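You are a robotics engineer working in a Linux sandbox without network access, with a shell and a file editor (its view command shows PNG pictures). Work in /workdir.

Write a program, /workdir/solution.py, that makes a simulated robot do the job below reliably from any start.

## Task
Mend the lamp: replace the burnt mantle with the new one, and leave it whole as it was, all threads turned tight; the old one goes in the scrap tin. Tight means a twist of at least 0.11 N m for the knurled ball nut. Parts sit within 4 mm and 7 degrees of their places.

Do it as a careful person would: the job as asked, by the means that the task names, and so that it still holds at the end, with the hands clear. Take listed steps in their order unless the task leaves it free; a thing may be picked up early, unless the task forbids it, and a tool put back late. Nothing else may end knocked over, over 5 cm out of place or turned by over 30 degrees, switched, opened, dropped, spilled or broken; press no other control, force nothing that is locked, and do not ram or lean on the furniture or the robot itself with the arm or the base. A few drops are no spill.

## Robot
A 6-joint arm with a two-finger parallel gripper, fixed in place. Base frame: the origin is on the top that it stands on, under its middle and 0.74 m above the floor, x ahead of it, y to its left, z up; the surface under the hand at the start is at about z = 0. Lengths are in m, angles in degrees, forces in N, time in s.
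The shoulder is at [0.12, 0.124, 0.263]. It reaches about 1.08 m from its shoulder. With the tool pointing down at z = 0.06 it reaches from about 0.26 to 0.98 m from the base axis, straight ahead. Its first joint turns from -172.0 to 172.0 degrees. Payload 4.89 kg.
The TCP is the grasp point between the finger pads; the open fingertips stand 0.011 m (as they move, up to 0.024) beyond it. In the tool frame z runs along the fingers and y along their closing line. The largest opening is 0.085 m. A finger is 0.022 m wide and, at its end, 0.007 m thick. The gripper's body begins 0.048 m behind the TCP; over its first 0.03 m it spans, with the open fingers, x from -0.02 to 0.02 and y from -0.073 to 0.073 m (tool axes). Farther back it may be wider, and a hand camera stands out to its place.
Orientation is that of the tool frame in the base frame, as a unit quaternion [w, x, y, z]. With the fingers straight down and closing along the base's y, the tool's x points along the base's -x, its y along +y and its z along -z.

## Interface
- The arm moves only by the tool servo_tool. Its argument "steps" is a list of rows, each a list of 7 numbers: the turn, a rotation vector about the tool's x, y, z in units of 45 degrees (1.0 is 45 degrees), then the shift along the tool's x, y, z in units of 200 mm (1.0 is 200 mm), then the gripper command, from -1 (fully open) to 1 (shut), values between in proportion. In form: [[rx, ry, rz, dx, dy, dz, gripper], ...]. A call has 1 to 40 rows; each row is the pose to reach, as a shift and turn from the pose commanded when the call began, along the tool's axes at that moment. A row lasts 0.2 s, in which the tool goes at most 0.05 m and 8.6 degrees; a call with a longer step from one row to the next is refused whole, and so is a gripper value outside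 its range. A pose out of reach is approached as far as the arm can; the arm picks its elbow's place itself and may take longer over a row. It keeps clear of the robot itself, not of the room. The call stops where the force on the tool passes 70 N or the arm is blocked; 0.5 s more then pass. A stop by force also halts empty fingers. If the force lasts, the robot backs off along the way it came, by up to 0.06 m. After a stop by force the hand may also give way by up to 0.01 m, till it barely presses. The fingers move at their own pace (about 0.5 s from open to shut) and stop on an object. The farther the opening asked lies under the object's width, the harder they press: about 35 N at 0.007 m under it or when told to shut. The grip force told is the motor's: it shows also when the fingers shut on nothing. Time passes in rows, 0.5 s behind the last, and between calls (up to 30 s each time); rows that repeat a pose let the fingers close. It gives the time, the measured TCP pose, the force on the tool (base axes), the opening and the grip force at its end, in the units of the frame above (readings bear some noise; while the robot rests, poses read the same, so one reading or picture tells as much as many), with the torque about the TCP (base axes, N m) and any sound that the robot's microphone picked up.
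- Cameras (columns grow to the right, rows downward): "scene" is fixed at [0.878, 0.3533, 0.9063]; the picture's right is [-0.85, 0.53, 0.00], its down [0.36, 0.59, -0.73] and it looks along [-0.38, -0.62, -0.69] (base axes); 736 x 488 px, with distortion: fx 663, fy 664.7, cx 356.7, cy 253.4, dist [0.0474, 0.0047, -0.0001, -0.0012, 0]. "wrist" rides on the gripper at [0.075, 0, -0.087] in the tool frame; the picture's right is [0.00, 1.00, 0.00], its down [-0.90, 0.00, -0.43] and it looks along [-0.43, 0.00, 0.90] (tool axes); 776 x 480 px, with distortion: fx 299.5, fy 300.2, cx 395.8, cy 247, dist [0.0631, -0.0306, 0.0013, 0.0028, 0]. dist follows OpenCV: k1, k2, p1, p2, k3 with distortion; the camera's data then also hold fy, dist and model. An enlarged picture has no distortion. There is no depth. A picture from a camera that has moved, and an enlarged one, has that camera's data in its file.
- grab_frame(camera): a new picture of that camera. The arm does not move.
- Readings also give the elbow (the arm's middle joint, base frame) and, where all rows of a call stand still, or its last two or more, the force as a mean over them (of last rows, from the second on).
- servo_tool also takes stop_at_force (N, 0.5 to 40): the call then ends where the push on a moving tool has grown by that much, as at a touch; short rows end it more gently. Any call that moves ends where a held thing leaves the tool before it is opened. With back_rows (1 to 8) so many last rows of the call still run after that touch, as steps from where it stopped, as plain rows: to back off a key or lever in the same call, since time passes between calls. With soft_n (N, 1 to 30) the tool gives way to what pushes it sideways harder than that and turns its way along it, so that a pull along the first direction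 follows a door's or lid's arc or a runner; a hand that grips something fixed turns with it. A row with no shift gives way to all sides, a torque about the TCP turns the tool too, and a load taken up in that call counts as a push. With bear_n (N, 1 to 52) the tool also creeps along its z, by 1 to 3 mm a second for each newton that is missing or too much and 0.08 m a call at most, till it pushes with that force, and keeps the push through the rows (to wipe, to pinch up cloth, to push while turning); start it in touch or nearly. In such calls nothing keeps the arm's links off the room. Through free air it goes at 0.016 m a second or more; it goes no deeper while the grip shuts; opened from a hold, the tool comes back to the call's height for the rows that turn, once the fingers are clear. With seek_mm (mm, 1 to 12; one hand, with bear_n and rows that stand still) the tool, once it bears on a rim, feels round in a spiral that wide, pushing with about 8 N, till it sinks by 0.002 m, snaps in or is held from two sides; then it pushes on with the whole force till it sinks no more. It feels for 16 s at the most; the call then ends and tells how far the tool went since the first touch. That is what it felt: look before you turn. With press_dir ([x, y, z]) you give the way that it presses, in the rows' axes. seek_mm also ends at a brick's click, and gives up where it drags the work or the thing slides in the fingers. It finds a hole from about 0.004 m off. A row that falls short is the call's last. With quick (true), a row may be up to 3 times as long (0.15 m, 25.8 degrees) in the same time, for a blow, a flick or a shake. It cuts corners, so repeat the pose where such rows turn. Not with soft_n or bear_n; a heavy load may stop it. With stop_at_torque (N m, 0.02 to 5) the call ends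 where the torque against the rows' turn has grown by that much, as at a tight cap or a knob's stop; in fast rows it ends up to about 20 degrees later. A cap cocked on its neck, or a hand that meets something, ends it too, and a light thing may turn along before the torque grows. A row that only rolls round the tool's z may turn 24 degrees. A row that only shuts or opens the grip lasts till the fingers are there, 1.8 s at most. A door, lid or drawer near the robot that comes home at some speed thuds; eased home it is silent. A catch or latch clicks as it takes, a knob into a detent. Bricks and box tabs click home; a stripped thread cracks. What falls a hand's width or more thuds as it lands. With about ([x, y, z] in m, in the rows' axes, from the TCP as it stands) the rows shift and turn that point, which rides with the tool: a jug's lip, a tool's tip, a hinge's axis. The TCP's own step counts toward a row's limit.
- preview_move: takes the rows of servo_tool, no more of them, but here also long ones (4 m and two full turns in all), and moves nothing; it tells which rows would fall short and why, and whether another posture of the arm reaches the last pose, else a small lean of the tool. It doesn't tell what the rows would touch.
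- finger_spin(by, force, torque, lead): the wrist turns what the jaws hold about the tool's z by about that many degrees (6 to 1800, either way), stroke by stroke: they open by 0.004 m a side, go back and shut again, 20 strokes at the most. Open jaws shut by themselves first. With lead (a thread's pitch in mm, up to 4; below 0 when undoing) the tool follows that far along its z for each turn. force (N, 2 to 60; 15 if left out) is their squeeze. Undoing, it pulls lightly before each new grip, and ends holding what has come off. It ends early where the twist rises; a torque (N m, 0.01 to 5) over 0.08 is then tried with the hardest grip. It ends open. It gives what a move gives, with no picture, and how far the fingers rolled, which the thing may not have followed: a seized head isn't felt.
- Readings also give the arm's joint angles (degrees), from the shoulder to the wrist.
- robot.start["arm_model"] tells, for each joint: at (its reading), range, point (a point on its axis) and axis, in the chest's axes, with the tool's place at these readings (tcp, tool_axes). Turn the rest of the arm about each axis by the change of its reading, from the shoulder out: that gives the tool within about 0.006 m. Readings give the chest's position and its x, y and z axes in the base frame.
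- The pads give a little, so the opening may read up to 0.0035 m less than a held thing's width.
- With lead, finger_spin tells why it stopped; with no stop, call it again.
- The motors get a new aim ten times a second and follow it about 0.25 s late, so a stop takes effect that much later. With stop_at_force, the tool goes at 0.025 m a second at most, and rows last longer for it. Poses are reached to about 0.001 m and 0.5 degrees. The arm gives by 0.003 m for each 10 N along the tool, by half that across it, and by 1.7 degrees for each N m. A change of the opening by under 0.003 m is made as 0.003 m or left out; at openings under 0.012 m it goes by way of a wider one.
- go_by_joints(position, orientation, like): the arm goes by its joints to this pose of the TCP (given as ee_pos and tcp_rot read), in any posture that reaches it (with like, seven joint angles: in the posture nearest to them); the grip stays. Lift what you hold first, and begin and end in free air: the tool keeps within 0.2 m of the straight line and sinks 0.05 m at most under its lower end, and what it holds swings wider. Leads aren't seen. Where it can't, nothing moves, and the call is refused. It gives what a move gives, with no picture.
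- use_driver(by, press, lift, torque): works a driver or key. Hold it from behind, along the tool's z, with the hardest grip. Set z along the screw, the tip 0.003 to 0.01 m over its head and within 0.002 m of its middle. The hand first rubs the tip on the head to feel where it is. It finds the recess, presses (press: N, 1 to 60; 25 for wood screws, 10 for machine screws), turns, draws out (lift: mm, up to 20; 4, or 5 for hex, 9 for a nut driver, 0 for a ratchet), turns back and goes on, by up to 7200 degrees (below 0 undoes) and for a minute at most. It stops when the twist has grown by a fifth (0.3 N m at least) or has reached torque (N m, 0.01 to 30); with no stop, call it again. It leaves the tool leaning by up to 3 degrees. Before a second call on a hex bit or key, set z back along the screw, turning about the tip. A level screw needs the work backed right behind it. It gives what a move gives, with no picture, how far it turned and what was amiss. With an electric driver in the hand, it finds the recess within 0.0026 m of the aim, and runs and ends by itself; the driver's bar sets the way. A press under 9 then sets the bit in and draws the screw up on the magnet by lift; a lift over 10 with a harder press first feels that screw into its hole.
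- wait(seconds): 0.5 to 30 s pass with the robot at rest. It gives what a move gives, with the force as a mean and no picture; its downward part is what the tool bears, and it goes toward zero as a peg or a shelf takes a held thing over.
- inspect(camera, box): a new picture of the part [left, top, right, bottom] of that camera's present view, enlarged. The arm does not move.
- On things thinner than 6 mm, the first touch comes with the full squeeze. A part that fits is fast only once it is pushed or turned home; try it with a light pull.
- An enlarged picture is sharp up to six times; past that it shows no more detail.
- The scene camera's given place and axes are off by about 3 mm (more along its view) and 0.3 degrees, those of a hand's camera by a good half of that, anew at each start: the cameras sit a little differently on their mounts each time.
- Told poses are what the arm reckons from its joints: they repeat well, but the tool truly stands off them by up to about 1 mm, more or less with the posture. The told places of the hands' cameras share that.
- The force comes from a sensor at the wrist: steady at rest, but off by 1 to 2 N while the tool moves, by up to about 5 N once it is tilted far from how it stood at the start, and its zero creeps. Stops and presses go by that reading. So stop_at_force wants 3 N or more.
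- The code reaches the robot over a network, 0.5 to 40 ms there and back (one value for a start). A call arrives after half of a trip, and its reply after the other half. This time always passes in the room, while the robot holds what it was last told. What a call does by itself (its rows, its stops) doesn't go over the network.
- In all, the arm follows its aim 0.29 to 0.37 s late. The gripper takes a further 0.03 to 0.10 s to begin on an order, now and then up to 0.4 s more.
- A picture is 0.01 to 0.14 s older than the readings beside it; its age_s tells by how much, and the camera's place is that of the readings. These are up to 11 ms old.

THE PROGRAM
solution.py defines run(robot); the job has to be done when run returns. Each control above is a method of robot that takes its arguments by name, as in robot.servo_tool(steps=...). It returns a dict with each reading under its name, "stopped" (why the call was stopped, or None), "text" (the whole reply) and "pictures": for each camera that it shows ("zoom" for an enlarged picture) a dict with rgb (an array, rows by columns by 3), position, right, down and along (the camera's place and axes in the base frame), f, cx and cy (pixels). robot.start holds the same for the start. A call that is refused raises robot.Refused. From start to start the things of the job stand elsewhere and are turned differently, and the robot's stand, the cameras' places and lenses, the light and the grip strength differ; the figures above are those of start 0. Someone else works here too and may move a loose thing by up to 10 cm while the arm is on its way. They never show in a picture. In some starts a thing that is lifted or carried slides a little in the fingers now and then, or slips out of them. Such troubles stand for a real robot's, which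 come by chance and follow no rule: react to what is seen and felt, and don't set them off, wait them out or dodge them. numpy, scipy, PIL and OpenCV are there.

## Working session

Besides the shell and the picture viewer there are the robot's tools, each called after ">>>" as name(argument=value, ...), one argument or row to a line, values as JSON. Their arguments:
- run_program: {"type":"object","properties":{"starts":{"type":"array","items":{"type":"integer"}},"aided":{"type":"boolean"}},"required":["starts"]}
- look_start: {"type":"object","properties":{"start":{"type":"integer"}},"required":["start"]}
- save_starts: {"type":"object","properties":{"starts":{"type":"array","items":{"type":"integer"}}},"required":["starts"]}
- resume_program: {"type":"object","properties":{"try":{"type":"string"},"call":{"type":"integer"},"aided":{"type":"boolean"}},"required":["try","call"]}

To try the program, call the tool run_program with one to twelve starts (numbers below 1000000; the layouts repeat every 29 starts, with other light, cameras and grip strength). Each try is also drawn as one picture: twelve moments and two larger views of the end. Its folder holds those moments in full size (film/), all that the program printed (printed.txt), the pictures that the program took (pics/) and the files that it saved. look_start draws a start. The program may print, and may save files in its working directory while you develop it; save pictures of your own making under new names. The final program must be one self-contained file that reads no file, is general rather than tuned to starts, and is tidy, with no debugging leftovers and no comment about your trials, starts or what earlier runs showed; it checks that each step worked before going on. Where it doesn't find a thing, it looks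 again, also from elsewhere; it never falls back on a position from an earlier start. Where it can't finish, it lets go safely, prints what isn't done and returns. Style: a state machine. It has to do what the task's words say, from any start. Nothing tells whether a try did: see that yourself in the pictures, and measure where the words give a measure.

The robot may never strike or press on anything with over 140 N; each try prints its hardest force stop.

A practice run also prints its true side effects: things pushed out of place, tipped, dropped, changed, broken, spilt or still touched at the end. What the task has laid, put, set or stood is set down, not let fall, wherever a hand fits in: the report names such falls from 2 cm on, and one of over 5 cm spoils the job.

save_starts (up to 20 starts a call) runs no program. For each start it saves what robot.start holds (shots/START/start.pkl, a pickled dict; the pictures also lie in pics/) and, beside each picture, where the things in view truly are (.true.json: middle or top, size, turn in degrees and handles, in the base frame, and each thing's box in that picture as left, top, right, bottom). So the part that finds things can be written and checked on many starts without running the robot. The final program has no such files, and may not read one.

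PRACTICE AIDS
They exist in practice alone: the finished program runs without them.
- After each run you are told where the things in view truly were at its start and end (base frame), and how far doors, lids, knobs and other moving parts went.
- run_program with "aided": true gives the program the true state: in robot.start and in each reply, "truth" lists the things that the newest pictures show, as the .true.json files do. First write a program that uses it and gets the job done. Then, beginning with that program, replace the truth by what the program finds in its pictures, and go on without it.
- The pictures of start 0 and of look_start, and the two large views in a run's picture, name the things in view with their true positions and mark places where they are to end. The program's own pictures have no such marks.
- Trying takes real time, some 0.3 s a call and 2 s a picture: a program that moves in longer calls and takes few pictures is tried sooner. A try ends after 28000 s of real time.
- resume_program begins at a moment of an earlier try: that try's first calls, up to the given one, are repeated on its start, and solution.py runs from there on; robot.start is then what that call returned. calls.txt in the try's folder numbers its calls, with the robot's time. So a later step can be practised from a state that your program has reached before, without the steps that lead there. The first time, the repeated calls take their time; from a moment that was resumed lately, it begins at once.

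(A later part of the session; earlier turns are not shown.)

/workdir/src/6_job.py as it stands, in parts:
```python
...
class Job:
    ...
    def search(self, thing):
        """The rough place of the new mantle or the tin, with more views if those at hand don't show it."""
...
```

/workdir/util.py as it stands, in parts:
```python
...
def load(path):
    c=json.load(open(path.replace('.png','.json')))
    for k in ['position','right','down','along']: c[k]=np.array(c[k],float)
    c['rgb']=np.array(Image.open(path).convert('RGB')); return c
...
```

```bash
cd /workdir && cut -c1-200 runs/021_start16/log.txt | grep -v "match" | sed -n 22,130p
```

```text
   #16 t 678.4 n 2  [781.5, -376.0, 310.3] j6 73.0 F [-0.2, 0.4, 0.2] Tz 0.01 w 0.0196 0.1
   #17 t 681.9 n 14  [760.7, -375.7, 309.8] j6 -28.9 F [-0.7, 0.2, 0.3] Tz 0.02 w 0.0196 0.1
   #18 t 685.3 n 14  [739.6, -374.9, 310.0] j6 -135.3 F [0.2, -0.1, -0.4] Tz 0.0 w 0.0196 0.1
   #19 t 695.3 n 17 {'stop_at_force': 6} [739.3, -375.2, 82.5] j6 -135.2 F [0.4, -0.5, 0.0] Tz 0.02 w 0.0196 0.1
   #20 t 696.3 n 2  [739.2, -375.1, 82.5] j6 -135.1 F [0.5, -0.4, -0.3] Tz 0.02 w 0.0196 0.1
   #21 t 699.4 n 12 {'stop_at_force': 4} [740.1, -375.0, 52.5] j6 -135.1 F [0.2, -0.1, 0.0] Tz 0.01 w 0.0196 0.0
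   #22 t 700.7 n 2  [740.0, -375.3, 52.0] j6 -135.0 F [-0.1, -0.8, 1.1] Tz 0.01 w 0.0032 24.3
   #23 t 703.7 n 12  [740.7, -374.8, 362.9] j6 -135.0 F [0.1, -0.4, -2.3] Tz -0.02 w 0.0032 24.2
== park hood call 23 t 703.7 wall 49
 parking hood [373.0, -152.0, 0.0] 60 room 0.070
   #24 t 707.7 n 15  [342.7, -119.8, 363.4] j6 -10.8 F [-0.7, 0.2, 1.4] Tz 0.13 w 0.0032 23.5
   #25 t 719.5 n 20 {'stop_at_force': 6} [341.5, -121.3, 92.4] j6 -10.3 F [-1.1, 0.3, 1.7] Tz 0.18 w 0.0032 24.2
   #26 t 720.6 n 2  [341.6, -121.3, 91.4] j6 -10.2 F [-1.0, -0.1, 1.8] Tz 0.17 w 0.0032 24.3
   #27 t 723.9 n 17 {'stop_at_force': 3} [341.3, -119.9, 68.5] j6 -10.0 F [-1.2, 0.5, 3.1] Tz 0.12 w 0.0032 24.3 stopped in row 14: the force on the tool changed by as much as was asked; the commanded
   #28 t 728.8 n 21 {'stop_at_force': 15} [359.0, -89.4, 49.1] j6 -8.5 F [-1.8, 0.4, 4.0] Tz 0.15 w 0.0032 24.5
   #29 t 730.0 n 2  [358.9, -89.4, 49.0] j6 -8.6 F [-1.1, -0.3, 1.9] Tz 0.17 w 0.02 0.3
   #30 t 734.7 n 20  [404.2, -11.2, 55.8] j6 -6.1 F [-1.0, -0.3, 2.1] Tz 0.14 w 0.02 0.0
   #31 t 736.1 n 4  [404.0, -11.6, 126.6] j6 -5.7 F [-0.7, -0.3, 2.4] Tz 0.09 w 0.02 0.0
   #32 t 738.4 n 8  [404.2, -11.6, 309.9] j6 -6.2 F [-0.5, 0.1, 2.2] Tz 0.1 w 0.02 0.1
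   #33 t 741.5 n 12  [360.0, -174.8, 460.3] j6 -112.4 F [-0.4, 0.3, 0.1] Tz 0.0 w 0.02 0.1
   #34 t 742.5 n 2  [359.9, -174.7, 460.2] j6 -113.3 F [-0.5, -0.1, 0.0] Tz 0.0 w 0.02 0.1
  #35 grab_frame {'camera': 'wrist'} wall 87
== locate hood call 35 t 742.5 wall 87
   #36 t 744.1 n 2  [359.0, -175.0, 459.2] j6 -113.1 F [-0.2, 0.2, 0.0] Tz 0.02 w 0.02 0.0
   #37 t 745.1 n 2  [360.1, -174.6, 460.0] j6 -113.0 F [-0.2, 0.1, 0.0] Tz 0.01 w 0.02 0.0
  #38 grab_frame {'camera': 'wrist'} wall 90
  #39 inspect {'camera': 'wrist', 'box': [301, 161, 510, 291]} wall 95
 recognise hood guess [412.0, -41.0, 0.0] -> [411.7, -40.1, 0.0] lean 180 az -99 sup 1.00 ('T', [0.412, -0.04, 0.017], -28.0, 180, [0.0, 0.033])
 stance hood 45 turned 59.54448485499415 room 0.070
   #41 t 750.4 n 7  [442.1, -9.2, 310.6] j6 -67.3 F [-0.1, -0.2, 0.6] Tz 0.02 w 0.02 0.1
   #42 t 759.4 n 15 {'stop_at_force': 6} [443.3, -9.7, 107.6] j6 -66.6 F [-0.3, 0.0, 0.7] Tz 0.02 w 0.02 0.0
   #43 t 760.4 n 2  [442.4, -10.5, 108.4] j6 -67.0 F [-0.1, 0.0, 0.2] Tz 0.02 w 0.02 0.0
  #44 inspect {'camera': 'wrist', 'box': [47, 0, 745, 432]} wall 104
 recognise hood guess [411.7, -40.1, 0.0] -> [412.7, -40.7, 0.0] lean 180 az 42 sup 1.00 ('T', [0.412, -0.04, 0.017], -28.0, 180, [0.0, 0.033])
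 on table hood [412.7, -40.7, 0.0] ('T', [0.412, -0.04, 0.017], -28.0, 180, [0.0, 0.033])
== right hood call 44 t 760.4 wall 104
 ways [(105, 180, 20, '0.067', ''), (105, 210, 20, '0.057', ''), (105, 240, 20, '0.039', ''), (105, 270, 20, '0.044', ''), (105, 300, 20, '0.067', ''), (105, 330, 20, '0.070', '*'), (105, 360, 20, '0.
   #46 t 763.2 n 8  [441.5, -9.7, 310.0] j6 -67.5 F [-0.3, -0.1, -0.5] Tz 0.0 w 0.02 0.0
   #47 t 766.1 n 11  [430.9, -1.8, 309.9] j6 10.7 F [-0.6, -0.5, 0.2] Tz 0.09 w 0.02 0.1
   #48 t 776.1 n 17 {'stop_at_force': 6} [430.4, -1.7, 81.8] j6 10.6 F [-0.9, -0.8, 0.0] Tz 0.11 w 0.02 0.0
   #49 t 777.1 n 2  [430.6, -1.6, 82.8] j6 10.8 F [-0.9, -0.7, -0.1] Tz 0.1 w 0.02 0.0
   #50 t 780.2 n 12 {'stop_at_force': 4} [430.6, -1.3, 53.1] j6 10.5 F [-1.1, -0.3, 0.3] Tz 0.09 w 0.02 0.1 stopped in row 12: the force on the tool changed by as much as was asked; the commanded pose
   #51 t 781.5 n 2  [430.7, -1.3, 53.3] j6 10.5 F [-0.2, -0.4, 1.1] Tz 0.1 w 0.0028 23.9
   #52 t 784.5 n 12  [430.8, -0.6, 362.1] j6 10.8 F [-1.4, -0.6, -1.6] Tz 0.09 w 0.0024 22.6
== park hood call 52 t 784.5 wall 125
 parking hood [353.0, -192.0, 0.0] 60 room 0.070
   #53 t 789.2 n 19  [322.7, -159.3, 362.3] j6 -15.2 F [-0.5, 0.0, 0.9] Tz 0.1 w 0.002 23.8
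   #54 t 800.9 n 20 {'stop_at_force': 6} [323.4, -160.4, 91.3] j6 -15.4 F [-1.2, -0.2, 1.6] Tz 0.19 w 0.002 22.9
   #55 t 802.0 n 2  [321.9, -160.0, 91.0] j6 -16.0 F [-0.9, 0.2, 1.7] Tz 0.17 w 0.002 22.9
   #56 t 806.0 n 17 {'stop_at_force': 3} [322.6, -159.4, 59.7] j6 -15.0 F [-0.8, -0.2, 1.7] Tz 0.13 w 0.002 23.1
!!  Setback('nothing bears it there')
== recover hood call 56 t 806.0 wall 150
   #57 t 809.1 n 12  [321.6, -159.9, 362.5] j6 -15.0 F [-1.1, 0.3, 1.4] Tz 0.19 w 0.002 23.0
== park hood call 57 t 809.1 wall 154
 parking hood [753.0, -52.0, 0.0] 60 room 0.038
   #58 t 812.5 n 12  [721.5, -18.0, 361.4] j6 -7.1 F [-0.9, -0.2, 1.9] Tz 0.13 w 0.002 23.2
   #59 t 824.2 n 20 {'stop_at_force': 6} [723.2, -19.5, 91.3] j6 -7.5 F [-0.4, 0.3, 1.9] Tz 0.13 w 0.002 23.0
   #60 t 825.2 n 2  [721.5, -19.1, 91.1] j6 -6.5 F [-0.7, -0.3, 1.5] Tz 0.1 w 0.002 23.0
   #61 t 829.3 n 17 {'stop_at_force': 3} [722.1, -19.4, 59.7] j6 -6.5 F [-1.0, 0.3, 1.5] Tz 0.2 w 0.002 22.6
!!  Setback('nothing bears it there')
== recover hood call 61 t 829.3 wall 171
   #62 t 832.3 n 12  [722.4, -19.7, 362.2] j6 -6.5 F [-0.5, -0.2, 1.1] Tz 0.08 w 0.002 23.0
== park hood call 62 t 832.3 wall 174
 parking hood [753.0, 148.0, 0.0] 90 room 0.063
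   #63 t 834.4 n 6  [709.3, 160.9, 363.0] j6 -12.6 F [-1.7, -1.5, 0.9] Tz 0.33 w 0.002 22.4
   #64 t 846.1 n 20 {'stop_at_force': 6} [711.2, 161.4, 90.9] j6 -11.6 F [-1.2, -1.1, 0.9] Tz 0.26 w 0.002 23.1
   #65 t 847.2 n 2  [709.6, 160.7, 91.8] j6 -11.6 F [-1.1, -1.0, 0.9] Tz 0.24 w 0.002 23.0
   #66 t 851.4 n 18 {'stop_at_force': 3} [710.6, 161.2, 59.3] j6 -11.9 F [-1.6, -1.1, 0.6] Tz 0.31 w 0.002 22.9
!!  Setback('nothing bears it there')
== recover hood call 66 t 851.4 wall 194
   #67 t 854.5 n 12  [709.7, 160.9, 362.3] j6 -11.9 F [-1.7, -0.9, 0.5] Tz 0.32 w 0.002 23.4
== park hood call 67 t 854.5 wall 198
 parking hood [573.0, -472.0, 0.0] 30 room 0.008
   #68 t 856.9 n 17  [716.1, -114.5, 362.3] j6 -10.6 F [-0.6, -0.1, 2.7] Tz 0.13 w 0.0 23.3 heard: thud stopped in row 8: the held thing left the tool; the commanded pose is now the measured one
!!  Setback('it left the fingers')
== recover hood call 68 t 856.9 wall 202
   #69 t 858.4 n 2  [716.0, -114.4, 361.9] j6 -10.5 F [-1.3, 0.5, 2.6] Tz 0.24 w 0.07 0.0
== locate hood call 69 t 858.4 wall 203
   #70 t 861.4 n 12  [605.7, -207.3, 310.4] j6 -97.1 F [-0.2, 0.6, -0.5] Tz 0.02 w 0.07 0.0
   #71 t 862.5 n 2  [605.6, -207.4, 310.4] j6 -97.8 F [-0.6, 0.4, 0.2] Tz 0.02 w 0.07 0.1
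  #72 inspect {'camera': 'wrist', 'box': [222, 45, 570, 260]} wall 206
 lamp True [594.6, -232.5, 0.0] ('T', [0.593, -0.232, 0.118], -177.0, 0, [0.0, 0.236])
   #73 t 865.0 n 7  [736.3, -168.0, 459.4] j6 -88.7 F [-0.5, 0.6, 0.1] Tz 0.01 w 0.07 0.1
   #74 t 866.1 n 2  [737.3, -169.7, 460.4] j6 -88.8 F [-0.4, 0.0, -0.2] Tz 0.01 w 0.07 0.1
  #75 grab_frame {'camera': 'wrist'} wall 211
   #76 t 871.1 n 12  [777.9, -43.8, 459.1] j6 8.7 F [-0.5, -0.1, -0.1] Tz 0.01 w 0.07 0.1
   #77 t 873.9 n 11  [791.7, 76.4, 460.9] j6 96.7 F [-0.3, 0.0, -0.4] Tz 0.02 w 0.07 0.1
   #78 t 875.0 n 2  [792.4, 76.8, 460.0] j6 96.1 F [-0.1, 0.4, -0.4] Tz 0.01 w 0.07 0.0
  #79 grab_frame {'camera': 'wrist'} wall 220
  #80 inspect {'camera': 'wrist', 'box': [398, 321, 553, 417]} wall 224
 recognise hood guess [888.0, -455.2, 0.0] -> [890.3, -461.0, 0.0] lean 180 az -36 sup 0.92 ('T', [0.884, -0.46, 0.017], -127.0, 180, [0.0, 0.033])
 stance hood None turned 122.91277821549079 room -1.000
   #81 t 881.2 n 15  [781.7, -415.5, 309.1] j6 61.4 F [-0.6, 0.5, -0.2] Tz 0.0 w 0.07 0.0
   #82 t 890.2 n 15 {'stop_at_force': 6} [782.5, -415.3, 107.9] j6 61.5 F [-0.1, 0.4, -0.2] Tz 0.01 w 0.07 0.0
   #83 t 891.2 n 2  [782.5, -415.3, 108.0] j6 61.5 F [-0.3, 0.5, 0.1] Tz 0.02 w 0.07 0.0
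  #84 inspect {'camera': 'wrist', 'box': [259, 77, 776, 396]} wall 233
 recognise hood guess [890.3, -461.0, 0.0] -> [885.8, -459.6, 0.0] lean 180 az -43 sup 0.94 ('T', [0.884, -0.46, 0.017], -127.0, 180, [0.0, 0.033])
 on table hood [885.8, -459.6, 0.0] ('T', [0.884, -0.46, 0.017], -127.0, 180, [0.0, 0.033])
== give_up hood call 84 t 891.2 wall 233
== withdraw hood call 84 t 891.2 wall 233
   #85 t 894.4 n 11  [782.2, -416.0, 379.5] j6 61.5 F [-0.8, 0.4, -0.2] Tz -0.01 w 0.07 0.1
```

View /workdir/runs/021_start16/film.png

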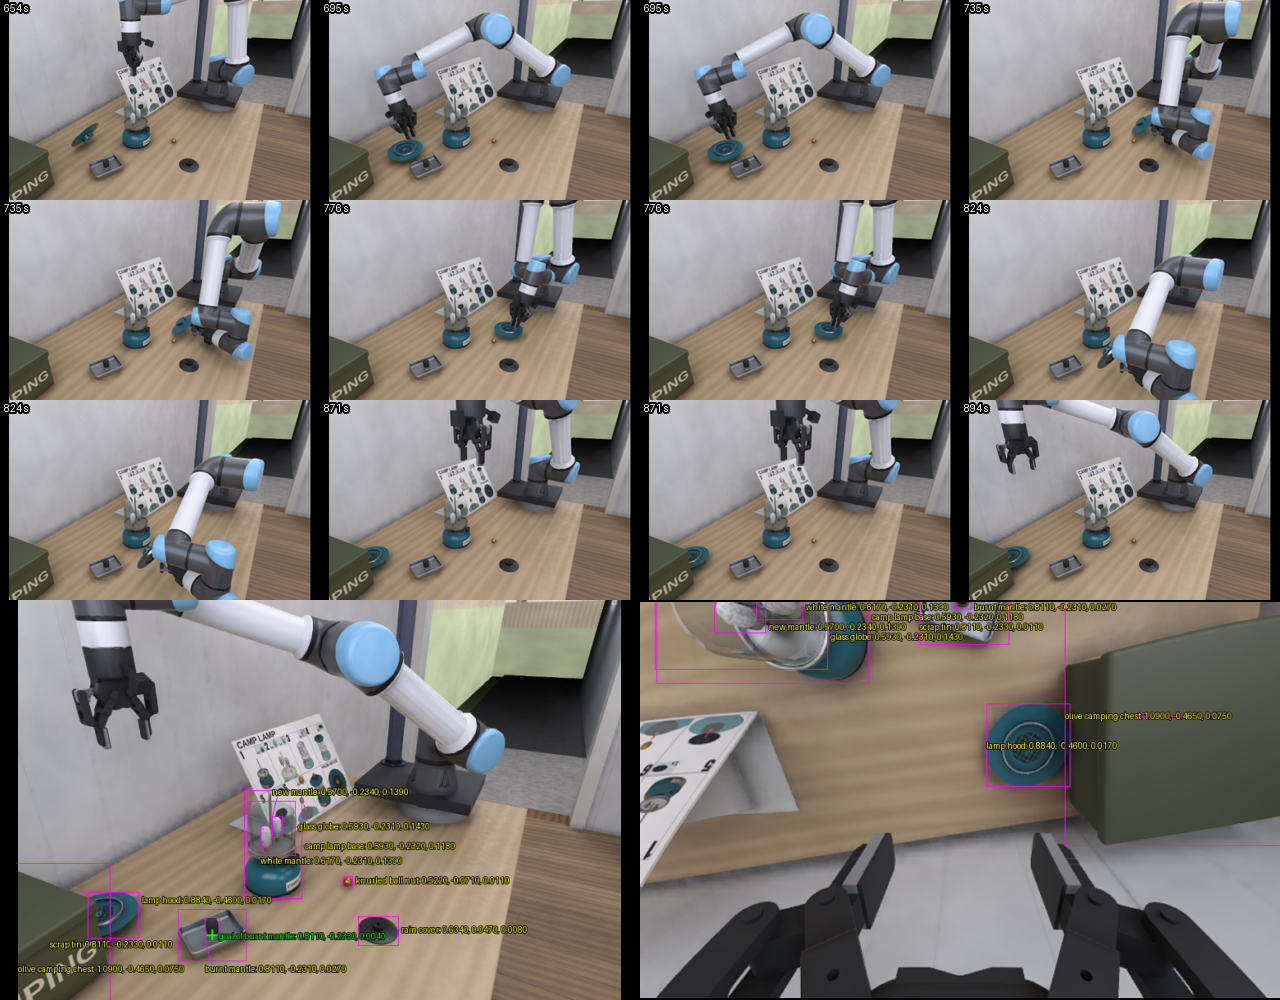

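```bash
cd /workdir && grep -c . runs/017_start16/log.txt; awk '/== pick hood/{n++} n==2' runs/017_start16/log.txt | cut -c1-230 | grep -v match | head -50; echo; grep -H "left the fingers\|slid too far" runs/01[2-7]_*/printed.txt | cut -c1-120; python - <<'E'
import pickle
s=pickle.load(open('shots/0/start.pkl','rb'))
print([(j['at'],j['range']) for j in s['arm_model']['joints']] if 'joints' in s['arm_model'] else s['arm_model'])
E
```

```text
1234
== pick hood call 306 t 596.0 wall 621
 stance hood -27 turned -0.1119490039051243 room 0.070
   #308 t 597.8 n 2  [492.7, 108.0, 107.1] j6 23.1 F [-0.2, 0.4, 0.2] Tz 0.03 w 0.0704 0.1
   #309 t 599.0 n 3  [454.2, 127.0, 107.4] j6 25.8 F [0.5, 0.3, 0.1] Tz 0.01 w 0.0704 0.1
   #310 t 602.6 n 6 {'stop_at_force': 6} [454.5, 127.4, 41.1] j6 25.6 F [0.2, 0.2, 0.6] Tz 0.01 w 0.0704 0.0
   #311 t 603.6 n 2  [453.4, 126.8, 40.0] j6 26.1 F [0.0, 0.6, 0.8] Tz 0.02 w 0.0704 0.1
   #312 t 605.5 n 2  [453.6, 126.8, 40.0] j6 26.1 F [-0.5, 0.1, 0.5] Tz 0.0 w 0.0528 28.8
   #313 t 607.1 n 5 {'stop_at_force': 8} [453.6, 127.1, 50.1] j6 26.1 F [-0.1, 0.5, -1.0] Tz 0.01 w 0.0528 28.7
   #314 t 608.4 n 11  [453.7, 127.3, 155.6] j6 26.0 F [-0.5, 0.4, -0.1] Tz 0.0 w 0.0 21.5 stopped in row 4: the held thing left the tool; the commanded pose is now the measured one
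!!  Setback('it left the fingers')
== recover hood call 314 t 608.4 wall 630
   #315 t 609.9 n 2  [453.7, 127.4, 155.5] j6 26.0 F [0.0, 0.0, -0.4] Tz 0.0 w 0.07 0.0
   #316 t 611.9 n 7  [452.7, 127.6, 309.8] j6 26.0 F [-0.4, 0.3, -0.2] Tz 0.0 w 0.07 0.0
== locate hood call 316 t 611.9 wall 633
   #317 t 615.0 n 12  [619.4, -245.1, 311.2] j6 -9.3 F [0.2, 1.0, 0.1] Tz 0.01 w 0.07 0.1
   #318 t 616.1 n 2  [619.3, -245.0, 309.9] j6 -9.3 F [0.3, 0.6, 0.2] Tz 0.01 w 0.07 0.0
  #319 inspect {'camera': 'wrist', 'box': [222, 45, 570, 261]} wall 638
 lamp True [594.8, -232.5, 0.0] ('T', [0.593, -0.232, 0.118], -177.0, 0, [0.0, 0.236])
   #320 t 619.8 n 13  [431.2, 139.2, 461.9] j6 27.6 F [0.2, -0.1, 0.3] Tz 0.01 w 0.07 0.0
   #321 t 620.8 n 2  [430.7, 138.4, 459.7] j6 27.7 F [0.3, 0.0, 0.4] Tz 0.01 w 0.07 0.0
  #322 grab_frame {'camera': 'wrist'} wall 643
  #323 inspect {'camera': 'wrist', 'box': [275, 87, 519, 238]} wall 649
 recognise hood guess [454.9, 128.3, 0.0] -> [456.2, 129.2, 0.0] None ('T', [0.453, 0.128, 0.017], -170.0, 0, [0.0, 0.033])
 stance hood -27 turned -0.24998133619067175 room 0.070
   #325 t 624.0 n 6  [493.8, 110.2, 310.0] j6 23.9 F [0.3, 0.3, 0.8] Tz 0.01 w 0.07 0.1
   #326 t 633.0 n 15 {'stop_at_force': 6} [495.3, 110.3, 108.1] j6 23.7 F [-0.3, 0.4, 0.5] Tz 0.01 w 0.07 0.1
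   #327 t 634.0 n 2  [495.3, 110.3, 108.2] j6 23.7 F [-0.4, -0.1, 0.6] Tz 0.01 w 0.07 0.0
  #328 inspect {'camera': 'wrist', 'box': [43, 0, 742, 432]} wall 661
 recognise hood guess [456.2, 129.2, 0.0] -> [454.4, 128.4, 0.0] None ('T', [0.453, 0.128, 0.017], -170.0, 0, [0.0, 0.033])
 on table hood [454.4, 128.4, 0.0] ('T', [0.453, 0.128, 0.017], -170.0, 0, [0.0, 0.033])

runs/012_start4/printed.txt:SEAT, hood: it left the fingers
runs/012_start5/printed.txt:SEAT, hood: it left the fingers
runs/013_start10/printed.txt:PARK, rain cover: it left the fingers
runs/013_start5/printed.txt:PICK, globe: it left the fingers
runs/014_start13/printed.txt:RECOVER, ball nut: it left the fingers
runs/014_start13/printed.txt:RECOVER, ball nut: it left the fingers
runs/014_start13/printed.txt:RECOVER, ball nut: it left the fingers
runs/015_start15/printed.txt:PARK, ball nut: it left the fingers
runs/015_start15/printed.txt:PARK, globe: it left the fingers
runs/015_start16/printed.txt:PARK, ball nut: it left the fingers
runs/015_start16/printed.txt:PARK, globe: it left the fingers
runs/015_start16/printed.txt:DISCARD, burnt mantle: it left the fingers
runs/015_start17/printed.txt:PARK, ball nut: it left the fingers
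runs/015_start17/printed.txt:PARK, globe: it left the fingers
runs/015_start18/printed.txt:PARK, ball nut: it left the fingers
runs/015_start18/printed.txt:PARK, globe: it left the fingers
runs/015_start18/printed.txt:DISCARD, burnt mantle: it left the fingers
runs/015_start19/printed.txt:PARK, ball nut: it left the fingers
runs/015_start19/printed.txt:PARK, globe: it left the fingers
runs/015_start19/printed.txt:DISCARD, burnt mantle: it left the fingers
runs/015_start19/printed.txt:SEAT, new mantle: it left the fingers
runs/015_start20/printed.txt:PARK, ball nut: it left the fingers
runs/015_start20/printed.txt:PICK, rain cover: it left the fingers
runs/015_start20/printed.txt:PARK, globe: it left the fingers
runs/015_start20/printed.txt:DISCARD, burnt mantle: it left the fingers
runs/015_start20/printed.txt:SEAT, new mantle: it left the fingers
runs/015_start23/printed.txt:PARK, ball nut: it left the fingers
runs/015_start23/printed.txt:PARK, globe: it left the fingers
runs/015_start24/printed.txt:PARK, ball nut: it left the fingers
runs/015_start24/printed.txt:PARK, globe: it left the fingers
runs/016_start44/printed.txt:SEAT, rain cover: it left the fingers
runs/017_start15/printed.txt:PARK, ball nut: it left the fingers
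runs/017_start15/printed.txt:PARK, globe: it left the fingers
runs/017_start16/printed.txt:PARK, ball nut: it left the fingers
runs/017_start16/printed.txt:PARK, globe: it left the fingers
runs/017_start16/printed.txt:DISCARD, burnt mantle: it left the fingers
runs/017_start16/printed.txt:SEAT, new mantle: it left the fingers
runs/017_start16/printed.txt:PICK, hood: it left the fingers
runs/017_start16/printed.txt:SEAT, hood: it left the fingers
runs/017_start17/printed.txt:PARK, ball nut: it left the fingers
runs/017_start17/printed.txt:PARK, globe: it left the fingers
runs/017_start17/printed.txt:DISCARD, burnt mantle: it left the fingers
runs/017_start17/printed.txt:SEAT, new mantle: it left the fingers
runs/017_start18/printed.txt:PARK, ball nut: it left the fingers
runs/017_start18/printed.txt:PARK, globe: it left the fingers
runs/017_start18/printed.txt:DISCARD, burnt mantle: it left the fingers
runs/017_start18/printed.txt:SEAT, new mantle: it left the fingers
runs/017_start23/printed.txt:PARK, ball nut: it left the fingers
runs/017_start23/printed.txt:PARK, globe: it left the fingers
runs/017_start24/printed.txt:PARK, ball nut: it left the fingers
runs/017_start24/printed.txt:PARK, globe: it left the fingers
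runs/017_start31/printed.txt:PARK, ball nut: it left the fingers
runs/017_start31/printed.txt:PARK, globe: it left the fingers
runs/017_start31/printed.txt:DISCARD, burnt mantle: it left the fingers
runs/017_start31/printed.txt:SEAT, new mantle: it left the fingers
runs/017_start32/printed.txt:PARK, ball nut: it left the fingers
runs/017_start32/printed.txt:PARK, globe: it left the fingers
{'at': [-25.65, -13.02, 0.0, 99.8, 86.84, 90.06, -25.74], 'range': [[-170.0, 170.0], [-95.0, 112.0], [0.0, 0.0], [2.0, 164.0], [-66.0, 273.0], [-170.0, 170.0], [-175.0, 175.0]], 'point': [[0.06, 0.0, 0.0], [0.1197, 0.1244, 0.0], [0.1197, 0.1244, 0.0], [-0.0233, 0.0478, 0.4141], [0.3295, -0.1216, 0.4361], [0.3845, -0.0071, 0.4361], [0.4747, -0.0506, 0.3362]], 'axis': [[0.0, 0.0, 1.0], [0.4328, 0.9015, 0.0], [0.0, 0.0, 0.0], [0.4328, 0.9015, 0.0], [-0.4328, -0.9015, 0.0], [-0.9015, 0.4328, -0.001], [0.0005, -0.0013, -1.0]], 'slides': [False, False, False, False, False, False, False], 'tcp': [0.4748, -0.0507, 0.1942], 'tool_axes': [[-1.0, -0.0017, -0.0005], [-0.0017, 1.0, -0.0013], [0.0005, -0.0013, -1.0]]}
```

```bash
cd /workdir && awk '/== pick hood/{n++} n==3' runs/017_start16/log.txt | cut -c1-230 | grep -v match | head -24; for r in 012_start4 012_start5 013_start10 013_start5 016_start44; do echo "--- $r"; grep -v match runs/$r/log.txt | grep -B9 -m1 "!!  Setback('it left" | cut -c1-215; grep -A40 -m1 "!!  Setback('it left" runs/$r/log.txt | grep -E "recognise|on lamp|on table" | head -2 | cut -c1-200; done
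```

```text
== pick hood call 328 t 634.0 wall 661
 stance hood -27 turned -0.24998133619067175 room 0.070
   #330 t 635.6 n 3  [454.1, 127.5, 108.0] j6 26.3 F [0.5, 0.2, 0.1] Tz 0.02 w 0.07 0.2
   #331 t 639.1 n 6 {'stop_at_force': 6} [454.3, 129.1, 40.4] j6 26.1 F [0.2, 0.5, 1.0] Tz 0.03 w 0.07 0.1
   #332 t 640.2 n 2  [454.9, 128.0, 40.4] j6 26.1 F [0.2, 0.4, 0.0] Tz 0.03 w 0.07 0.0
   #333 t 641.4 n 2  [454.8, 128.0, 40.3] j6 26.2 F [0.2, 0.3, 0.1] Tz 0.01 w 0.0516 28.8
   #334 t 643.1 n 5 {'stop_at_force': 8} [454.6, 128.2, 50.8] j6 26.2 F [-0.1, 0.6, -0.8] Tz 0.0 w 0.0516 29.5
   #335 t 645.9 n 11  [453.8, 128.4, 334.8] j6 26.2 F [0.3, 0.3, -1.0] Tz 0.0 w 0.0512 28.6
== seat hood call 335 t 645.9 wall 672
 stance hood -27 turned 26.710168855618377 room 0.070
   #337 t 649.5 n 14  [690.1, -279.8, 335.3] j6 -8.7 F [-0.1, 0.7, -1.5] Tz 0.01 w 0.0512 28.5
   #338 t 650.6 n 2  [689.2, -279.9, 335.8] j6 -8.1 F [-0.2, 0.7, -0.7] Tz 0.0 w 0.0512 28.5
  #339 inspect {'camera': 'wrist', 'box': [46, 0, 745, 432]} wall 681
 hold hood True off nominal [-0.2, -0.3, -11.3] lean [-0.9, 0.2] centre [688.7, -279.9, 300.5] ('T', [0.688, -0.28, 0.301], -171.0, 1, [0.283, 0.318])
 lamp True [594.8, -232.6, 0.0] ('T', [0.593, -0.232, 0.118], -177.0, 0, [0.0, 0.236])
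 stance hood -27 turned 26.710168855618377 room 0.070
   #341 t 652.2 n 2  [689.3, -279.8, 346.8] j6 -8.3 F [-0.3, 0.8, -1.2] Tz 0.0 w 0.0512 28.2
   #342 t 653.6 n 4  [595.2, -233.8, 346.8] j6 -10.1 F [0.4, 0.2, 0.3] Tz 0.01 w 0.0 17.5 heard: thud stopped in row 4: the held thing left the tool; the commanded pose is now the measured one
!!  Setback('it left the fingers')
== recover hood call 342 t 653.6 wall 684
   #343 t 655.1 n 2  [595.5, -234.0, 346.7] j6 -10.1 F [0.0, 0.6, 0.0] Tz 0.01 w 0.07 0.0
== locate hood call 343 t 655.1 wall 686
   #344 t 656.3 n 3  [627.9, -248.7, 310.0] j6 -9.8 F [-0.1, 0.5, 0.2] Tz 0.01 w 0.07 0.0
   #345 t 657.4 n 2  [627.8, -248.8, 310.2] j6 -9.8 F [-0.1, 0.4, 0.2] Tz 0.0 w 0.07 0.0
--- 012_start4
   #507 t 946.5 n 3  [458.1, -268.3, 107.0] j6 101.0 F [-1.9, -1.1, -0.9] Tz 0.01 w 0.0698 0.0
   #508 t 950.0 n 6 {'stop_at_force': 6} [457.2, -269.5, 40.9] j6 100.8 F [-0.9, -1.1, 0.3] Tz 0.02 w 0.0698 0.1
   #509 t 951.1 n 2  [457.6, -268.8, 41.2] j6 101.0 F [-1.4, -1.1, 0.1] Tz 0.02 w 0.0698 0.1
   #510 t 952.4 n 2  [457.7, -268.9, 41.2] j6 100.8 F [-1.7, -1.1, 0.1] Tz 0.01 w 0.0511 20.8
   #511 t 954.0 n 5 {'stop_at_force': 8} [457.3, -269.1, 50.7] j6 100.8 F [-1.6, -0.9, -1.7] Tz -0.01 w 0.0511 21.2
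   #512 t 956.9 n 11  [456.9, -268.6, 326.5] j6 100.8 F [-2.1, -0.9, -1.5] Tz 0.0 w 0.0511 21.0
== seat hood call 512 t 956.9 wall 1501
 stance hood -151 wanted -151 room 0.070
   #514 t 958.5 n 8  [569.8, -387.8, 326.1] j6 101.8 F [-2.0, -1.1, 0.2] Tz 0.01 w 0.0 13.2 heard: thud stopped in row 5: the held thing left the tool; the commanded pose is now the measured one
!!  Setback('it left the fingers')
 on table hood [542.7, -372.9, 0.0] ('T', [0.542, -0.374, 0.017], 114.0, 0, [0.0, 0.033])
--- 012_start5
 lamp True [584.1, -388.3, 0.0] ('T', [0.583, -0.388, 0.118], 145.0, 0, [0.0, 0.236])
 stance hood 45 wanted 45 room 0.070
   #309 t 593.9 n 5  [657.9, -314.3, 331.0] j6 -84.1 F [-0.8, -1.3, -0.1] Tz 0.01 w 0.0511 22.9
   #310 t 594.9 n 2  [657.8, -314.3, 330.6] j6 -84.1 F [-0.6, -1.2, 0.1] Tz 0.0 w 0.0511 23.2
  #311 inspect {'camera': 'wrist', 'box': [46, 0, 745, 432]} wall 945
 hold hood True off nominal [0.5, 0.3, -9.6] lean [-0.8, -0.0] centre [657.8, -313.9, 297.0] ('T', [0.658, -0.314, 0.297], 153.0, 1, [0.28, 0.315])
 lamp False [584.1, -388.3, 0.0] ('T', [0.583, -0.388, 0.118], 145.0, 0, [0.0, 0.236])
   #312 t 596.3 n 2  [658.1, -314.3, 335.2] j6 -84.1 F [-1.1, 0.1, -1.3] Tz 0.0 w 0.0511 23.1
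   #313 t 597.9 n 12  [633.2, -354.9, 362.2] j6 -52.1 F [-1.6, -0.3, 0.2] Tz 0.0 w 0.0 13.5 heard: thud stopped in row 5: the held thing left the tool; the commanded pose is now the measured one
!!  Setback('it left the fingers')
--- 013_start10
   #67 t 137.8 n 2  [609.9, -265.6, 310.4] j6 -129.9 F [-0.3, 0.6, 0.4] Tz 0.0 w 0.0402 0.1
   #68 t 141.3 n 6 {'stop_at_force': 6} [611.1, -265.4, 246.9] j6 -129.8 F [-0.1, -0.1, 0.5] Tz 0.01 w 0.0402 0.0
   #69 t 142.4 n 2  [611.0, -265.5, 246.9] j6 -130.0 F [-0.6, -0.1, 0.9] Tz 0.02 w 0.0402 0.0
   #70 t 143.7 n 2  [610.7, -265.3, 246.9] j6 -129.9 F [0.0, -0.7, 0.8] Tz 0.02 w 0.0226 32.9
   #71 t 146.8 n 12 {'stop_at_force': 8} [610.9, -265.4, 278.5] j6 -130.0 F [-0.1, 0.1, -0.8] Tz -0.01 w 0.0226 32.7
   #72 t 148.1 n 3  [610.9, -265.2, 328.0] j6 -129.8 F [-0.1, -0.1, -0.7] Tz 0.0 w 0.0226 33.1
== park rain cover call 72 t 148.1 wall 163
 parking rain cover [470.3, -105.4, 0.0] 91 room 0.069
   #73 t 150.0 n 7  [470.7, -105.6, 326.8] j6 -124.5 F [0.6, 0.0, -0.2] Tz 0.0 w 0.0 26.8 heard: thud stopped in row 7: the held thing left the tool; the commanded pose is now the measured one
!!  Setback('it left the fingers')
 on table rain cover [265.6, -120.4, 0.0] ('T', [0.267, -0.121, 0.008], 175.0, 0, [0.0, 0.017])
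 on lamp hood [610.6, -265.4, 180.8] ('T', [0.611, -0.265, 0.198], 163.0, 0, [0.181, 0.214])
--- 013_start5
== pick globe call 105 t 221.8 wall 241
 stance globe 51 turned 0.0 room 0.070
   #107 t 223.6 n 2  [601.2, -366.0, 309.5] j6 -97.5 F [-1.3, 0.2, 0.0] Tz 0.01 w 0.0196 0.0
   #108 t 225.5 n 6  [547.9, -353.1, 309.9] j6 -86.1 F [-1.6, -0.3, -2.4] Tz 0.06 w 0.0199 0.1
   #109 t 231.2 n 9 {'stop_at_force': 6} [547.8, -353.0, 190.0] j6 -86.1 F [-1.1, -0.5, -1.6] Tz 0.03 w 0.0196 0.1
   #110 t 232.3 n 2  [548.9, -353.3, 190.0] j6 -86.1 F [-0.9, -0.6, -2.2] Tz 0.0 w 0.0199 0.2
   #111 t 233.6 n 2  [548.9, -353.3, 190.0] j6 -86.1 F [-1.2, -0.5, -1.8] Tz -0.01 w 0.0059 21.8
   #112 t 235.8 n 8 {'stop_at_force': 8} [548.2, -353.7, 208.0] j6 -86.2 F [-1.4, -0.2, -4.5] Tz 0.03 w 0.0059 22.7
   #113 t 237.2 n 7  [548.5, -353.7, 317.5] j6 -86.3 F [-1.5, 0.0, -2.3] Tz 0.03 w 0.0 18.2 stopped in row 4: the held thing left the tool; the commanded pose is now the measured one
!!  Setback('it left the fingers')
 on lamp globe [584.1, -389.0, 98.3] ('T', [0.584, -0.389, 0.143], 146.0, 0, [0.098, 0.188])
--- 016_start44
   #258 t 538.6 n 5 {'stop_at_force': 6} [613.0, 42.3, 32.9] j6 -155.3 F [0.0, -0.4, 0.4] Tz 0.02 w 0.04 0.0
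   #259 t 539.6 n 2  [613.0, 42.4, 31.7] j6 -155.1 F [-0.4, -0.3, 0.5] Tz 0.01 w 0.04 0.2
   #260 t 540.9 n 2  [613.0, 42.4, 31.7] j6 -155.1 F [-0.3, -0.4, 0.6] Tz 0.02 w 0.0229 32.2
   #261 t 542.5 n 5 {'stop_at_force': 8} [612.8, 42.5, 42.9] j6 -155.1 F [0.3, -0.5, -0.4] Tz 0.0 w 0.0229 31.4
   #262 t 545.3 n 11  [612.4, 41.3, 326.6] j6 -155.4 F [0.3, -0.8, -0.8] Tz -0.01 w 0.0229 31.4
== seat rain cover call 262 t 545.3 wall 1774
 stance rain cover 176 turned -175.75818418070264 room 0.070
   #264 t 549.1 n 15  [576.9, -74.8, 326.2] j6 -58.9 F [-0.5, -0.2, -0.4] Tz 0.02 w 0.0229 32.3
   #265 t 552.3 n 15  [521.2, -169.3, 326.5] j6 32.7 F [0.0, 0.3, 0.2] Tz 0.0 w 0.0 23.7 heard: thud stopped in row 14: the held thing left the tool; the commanded pose is now the measured one
!!  Setback('it left the fingers')
 recognise rain cover guess [720.2, -339.4, 0.0] -> [718.3, -338.5, 0.0] None ('T', [0.719, -0.34, 0.008], -46.0, 0, [0.0, 0.017])
 recognise rain cover guess [718.3, -338.5, 0.0] -> [720.0, -340.0, 0.0] None ('T', [0.719, -0.34, 0.008], -46.0, 0, [0.0, 0.017])
```

```bash
cd /workdir && python - <<'E'
import re,glob
for f in sorted(glob.glob('runs/01[2-7]_*/log.txt')):
    L=[l for l in open(f) if 'match' not in l]
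    last=-99
    for i,l in enumerate(L):
        m=re.match(r' hold (.*) (True|False) off nominal \[(.*?)\] lean \[(.*?)\]',l)
        if m:
            o=[float(x) for x in m.group(3).split(',')]; ln=[float(x) for x in m.group(4).split(',')]
            if abs(o[2])>2.5 or abs(o[0])>3 or m.group(2)=='False':
                if i-last>25:
                    j=max(k for k in range(i) if L[k].startswith('== pick') or L[k].startswith('== right') or L[k].startswith('== unscrew'))
                    ws=[(re.search(r't ([\d.]+)',x).group(1),re.search(r' w ([\d.]+)',x).group(1)) for x in L[j:i] if x.startswith('   #')]
                    print(f.split('/')[1],m.group(1),m.group(2),o,ln,ws[-8:])
                last=i
E
ls runs | sed 's/_start.*//' | sort | uniq -c | tail -12 | tr '\n' ' '
```

```text
012_start0 new mantle True [-0.7, -0.0, -2.7] [-3.1, -0.1] [('368.6', '0.0363'), ('375.7', '0.0363'), ('376.8', '0.0363'), ('378.3', '0.0221'), ('380.8', '0.0221'), ('382.6', '0.0221'), ('383.8', '0.0221'), ('384.9', '0.0221')]
012_start0 new mantle True [-0.3, 0.0, -3.1] [-3.7, 0.1] [('447.4', '0.036'), ('454.5', '0.036'), ('455.5', '0.036'), ('457.0', '0.0221'), ('459.5', '0.0221'), ('461.4', '0.0221'), ('462.5', '0.0221'), ('463.6', '0.0221')]
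012_start4 new mantle True [-0.2, 0.2, -3.9] [-3.2, -0.1] [('400.9', '0.0359'), ('402.0', '0.0359'), ('403.3', '0.0222'), ('404.6', '0.0222'), ('407.1', '0.0222'), ('408.9', '0.0222'), ('410.1', '0.0222'), ('411.2', '0.0222')]
012_start4 globe False [0.1, 0.2, 0.5] [-0.1, 0.0] [('440.5', '0.0203'), ('450.1', '0.0203'), ('451.2', '0.0203'), ('452.4', '0.0059'), ('454.1', '0.0059'), ('457.0', '0.0051'), ('461.2', '0.0051'), ('462.2', '0.0051')]
012_start4 hood True [0.7, 0.4, -9.7] [0.3, -0.3] [('743.5', '0.0698'), ('747.1', '0.0698'), ('748.2', '0.0698'), ('749.5', '0.0515'), ('751.1', '0.0515'), ('754.0', '0.0515'), ('757.5', '0.0511'), ('758.6', '0.0511')]
012_start4 hood True [-0.4, 0.3, -5.4] [-0.5, -0.2] [('859.1', '0.0515'), ('860.2', '0.0515'), ('864.1', '0.0515'), ('867.6', '0.0515'), ('868.7', '0.0515'), ('872.9', '0.0511'), ('876.4', '0.0511'), ('877.4', '0.0511')]
012_start5 hood True [0.5, 0.1, -5.0] [-0.9, 0.2] [('572.9', '0.07'), ('576.4', '0.07'), ('577.5', '0.07'), ('579.0', '0.0511'), ('580.7', '0.0511'), ('583.6', '0.0511'), ('586.5', '0.0511'), ('587.6', '0.0511')]
013_start2 hood True [-0.4, 0.1, -2.6] [0.1, 0.1] [('432.6', '0.0708'), ('436.2', '0.0708'), ('437.3', '0.0708'), ('439.1', '0.0513'), ('440.8', '0.0513'), ('443.6', '0.0513'), ('445.8', '0.0513'), ('446.9', '0.0513')]
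013_start5 burnt mantle True [-3.8, 0.0, 1.3] [2.0, -0.2] [('307.7', '0.0224'), ('311.9', '0.0224'), ('320.6', '0.0224'), ('321.7', '0.0224'), ('324.2', '0.0224'), ('326.3', '0.0224'), ('335.1', '0.0224'), ('336.1', '0.0224')]
015_start19 globe True [-4.8, -0.6, -1.6] [1.8, 1.1] [('552.0', '0.0195'), ('553.1', '0.0201'), ('554.4', '0.0059'), ('556.1', '0.0059'), ('559.0', '0.0059'), ('562.4', '0.0059'), ('565.7', '0.0056'), ('566.8', '0.0056')]
015_start20 globe True [-3.3, -0.2, -0.6] [1.7, 0.9] [('800.0', '0.0205'), ('809.6', '0.0205'), ('810.7', '0.0205'), ('812.0', '0.0057'), ('813.8', '0.0057'), ('816.6', '0.0057'), ('819.8', '0.0057'), ('820.8', '0.0057')]
016_start26 globe True [-6.1, -0.1, -0.2] [3.5, 0.7] [('373.1', '0.0195'), ('382.6', '0.0195'), ('383.7', '0.0195'), ('385.1', '0.006'), ('386.7', '0.006'), ('389.5', '0.0055'), ('393.7', '0.0055'), ('394.7', '0.0055')]
016_start26 rain cover True [0.1, 0.2, -4.8] [-0.1, 0.2] [('498.1', '0.04'), ('501.3', '0.04'), ('502.3', '0.04'), ('503.5', '0.0232'), ('505.1', '0.0232'), ('508.0', '0.0232'), ('510.7', '0.0227'), ('511.7', '0.0227')]
016_start28 globe True [53.3, 0.3, 13.6] [-33.0, 0.3] [('405.9', '0.02'), ('407.4', '0.006'), ('409.1', '0.006'), ('412.0', '0.006'), ('416.4', '0.006'), ('417.5', '0.006'), ('420.0', '0.006'), ('421.1', '0.006')]
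016_start45 globe True [-5.3, -0.1, -3.0] [2.8, 0.7] [('639.5', '0.0199'), ('649.1', '0.0199'), ('650.1', '0.0199'), ('651.3', '0.0061'), ('653.0', '0.0061'), ('655.8', '0.0061'), ('659.1', '0.0051'), ('660.1', '0.0051')]
016_start46 globe True [-3.1, -0.2, -0.8] [1.3, 0.7] [('386.4', '0.0195'), ('396.0', '0.0195'), ('397.1', '0.0195'), ('398.3', '0.0059'), ('400.0', '0.0059'), ('402.9', '0.0055'), ('406.3', '0.0055'), ('407.3', '0.0055')]
016_start46 hood True [-0.1, 0.0, -6.8] [-0.2, 0.0] [('461.9', '0.0706'), ('465.5', '0.0706'), ('466.6', '0.0706'), ('468.5', '0.0519'), ('470.1', '0.0519'), ('473.0', '0.0511'), ('475.0', '0.0511'), ('476.1', '0.0511')]
017_start16 hood True [-0.2, -0.3, -11.3] [-0.9, 0.2] [('635.6', '0.07'), ('639.1', '0.07'), ('640.2', '0.07'), ('641.4', '0.0516'), ('643.1', '0.0516'), ('645.9', '0.0512'), ('649.5', '0.0512'), ('650.6', '0.0512')]
017_start18 globe True [-5.0, 0.2, 1.1] [3.1, 0.8] [('951.5', '0.0196'), ('961.1', '0.0196'), ('962.2', '0.0196'), ('963.5', '0.0063'), ('965.2', '0.0063'), ('968.1', '0.0063'), ('970.1', '0.0063'), ('971.2', '0.0063')]
017_start31 burnt mantle True [-6.5, 0.3, 1.0] [11.5, 0.1] [('701.4', '0.0228'), ('704.0', '0.0228'), ('705.3', '0.0228'), ('714.1', '0.0228'), ('715.2', '0.0228'), ('717.6', '0.0228'), ('719.3', '0.0228'), ('720.4', '0.0228')]
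      4 010       1 011       8 012      12 013       8 014       8 015      12 016       8 017       1 018       1 019       1 020       1 021 
```

```bash
cd /workdir && ls runs/020_start16/film/ && python - <<'E'
from PIL import Image
import glob
f=sorted(glob.glob('runs/020_start16/film/*'))
for x in f[-3:]: print(x, Image.open(x).size)
E
```

```text
00_654s.png
01_694s.png
02_694s.png
03_732s.png
04_772s.png
05_772s.png
06_818s.png
07_818s.png
08_866s.png
09_912s.png
10_912s.png
11_914s.png
runs/020_start16/film/09_912s.png (640, 400)
runs/020_start16/film/10_912s.png (640, 400)
runs/020_start16/film/11_914s.png (640, 400)
```

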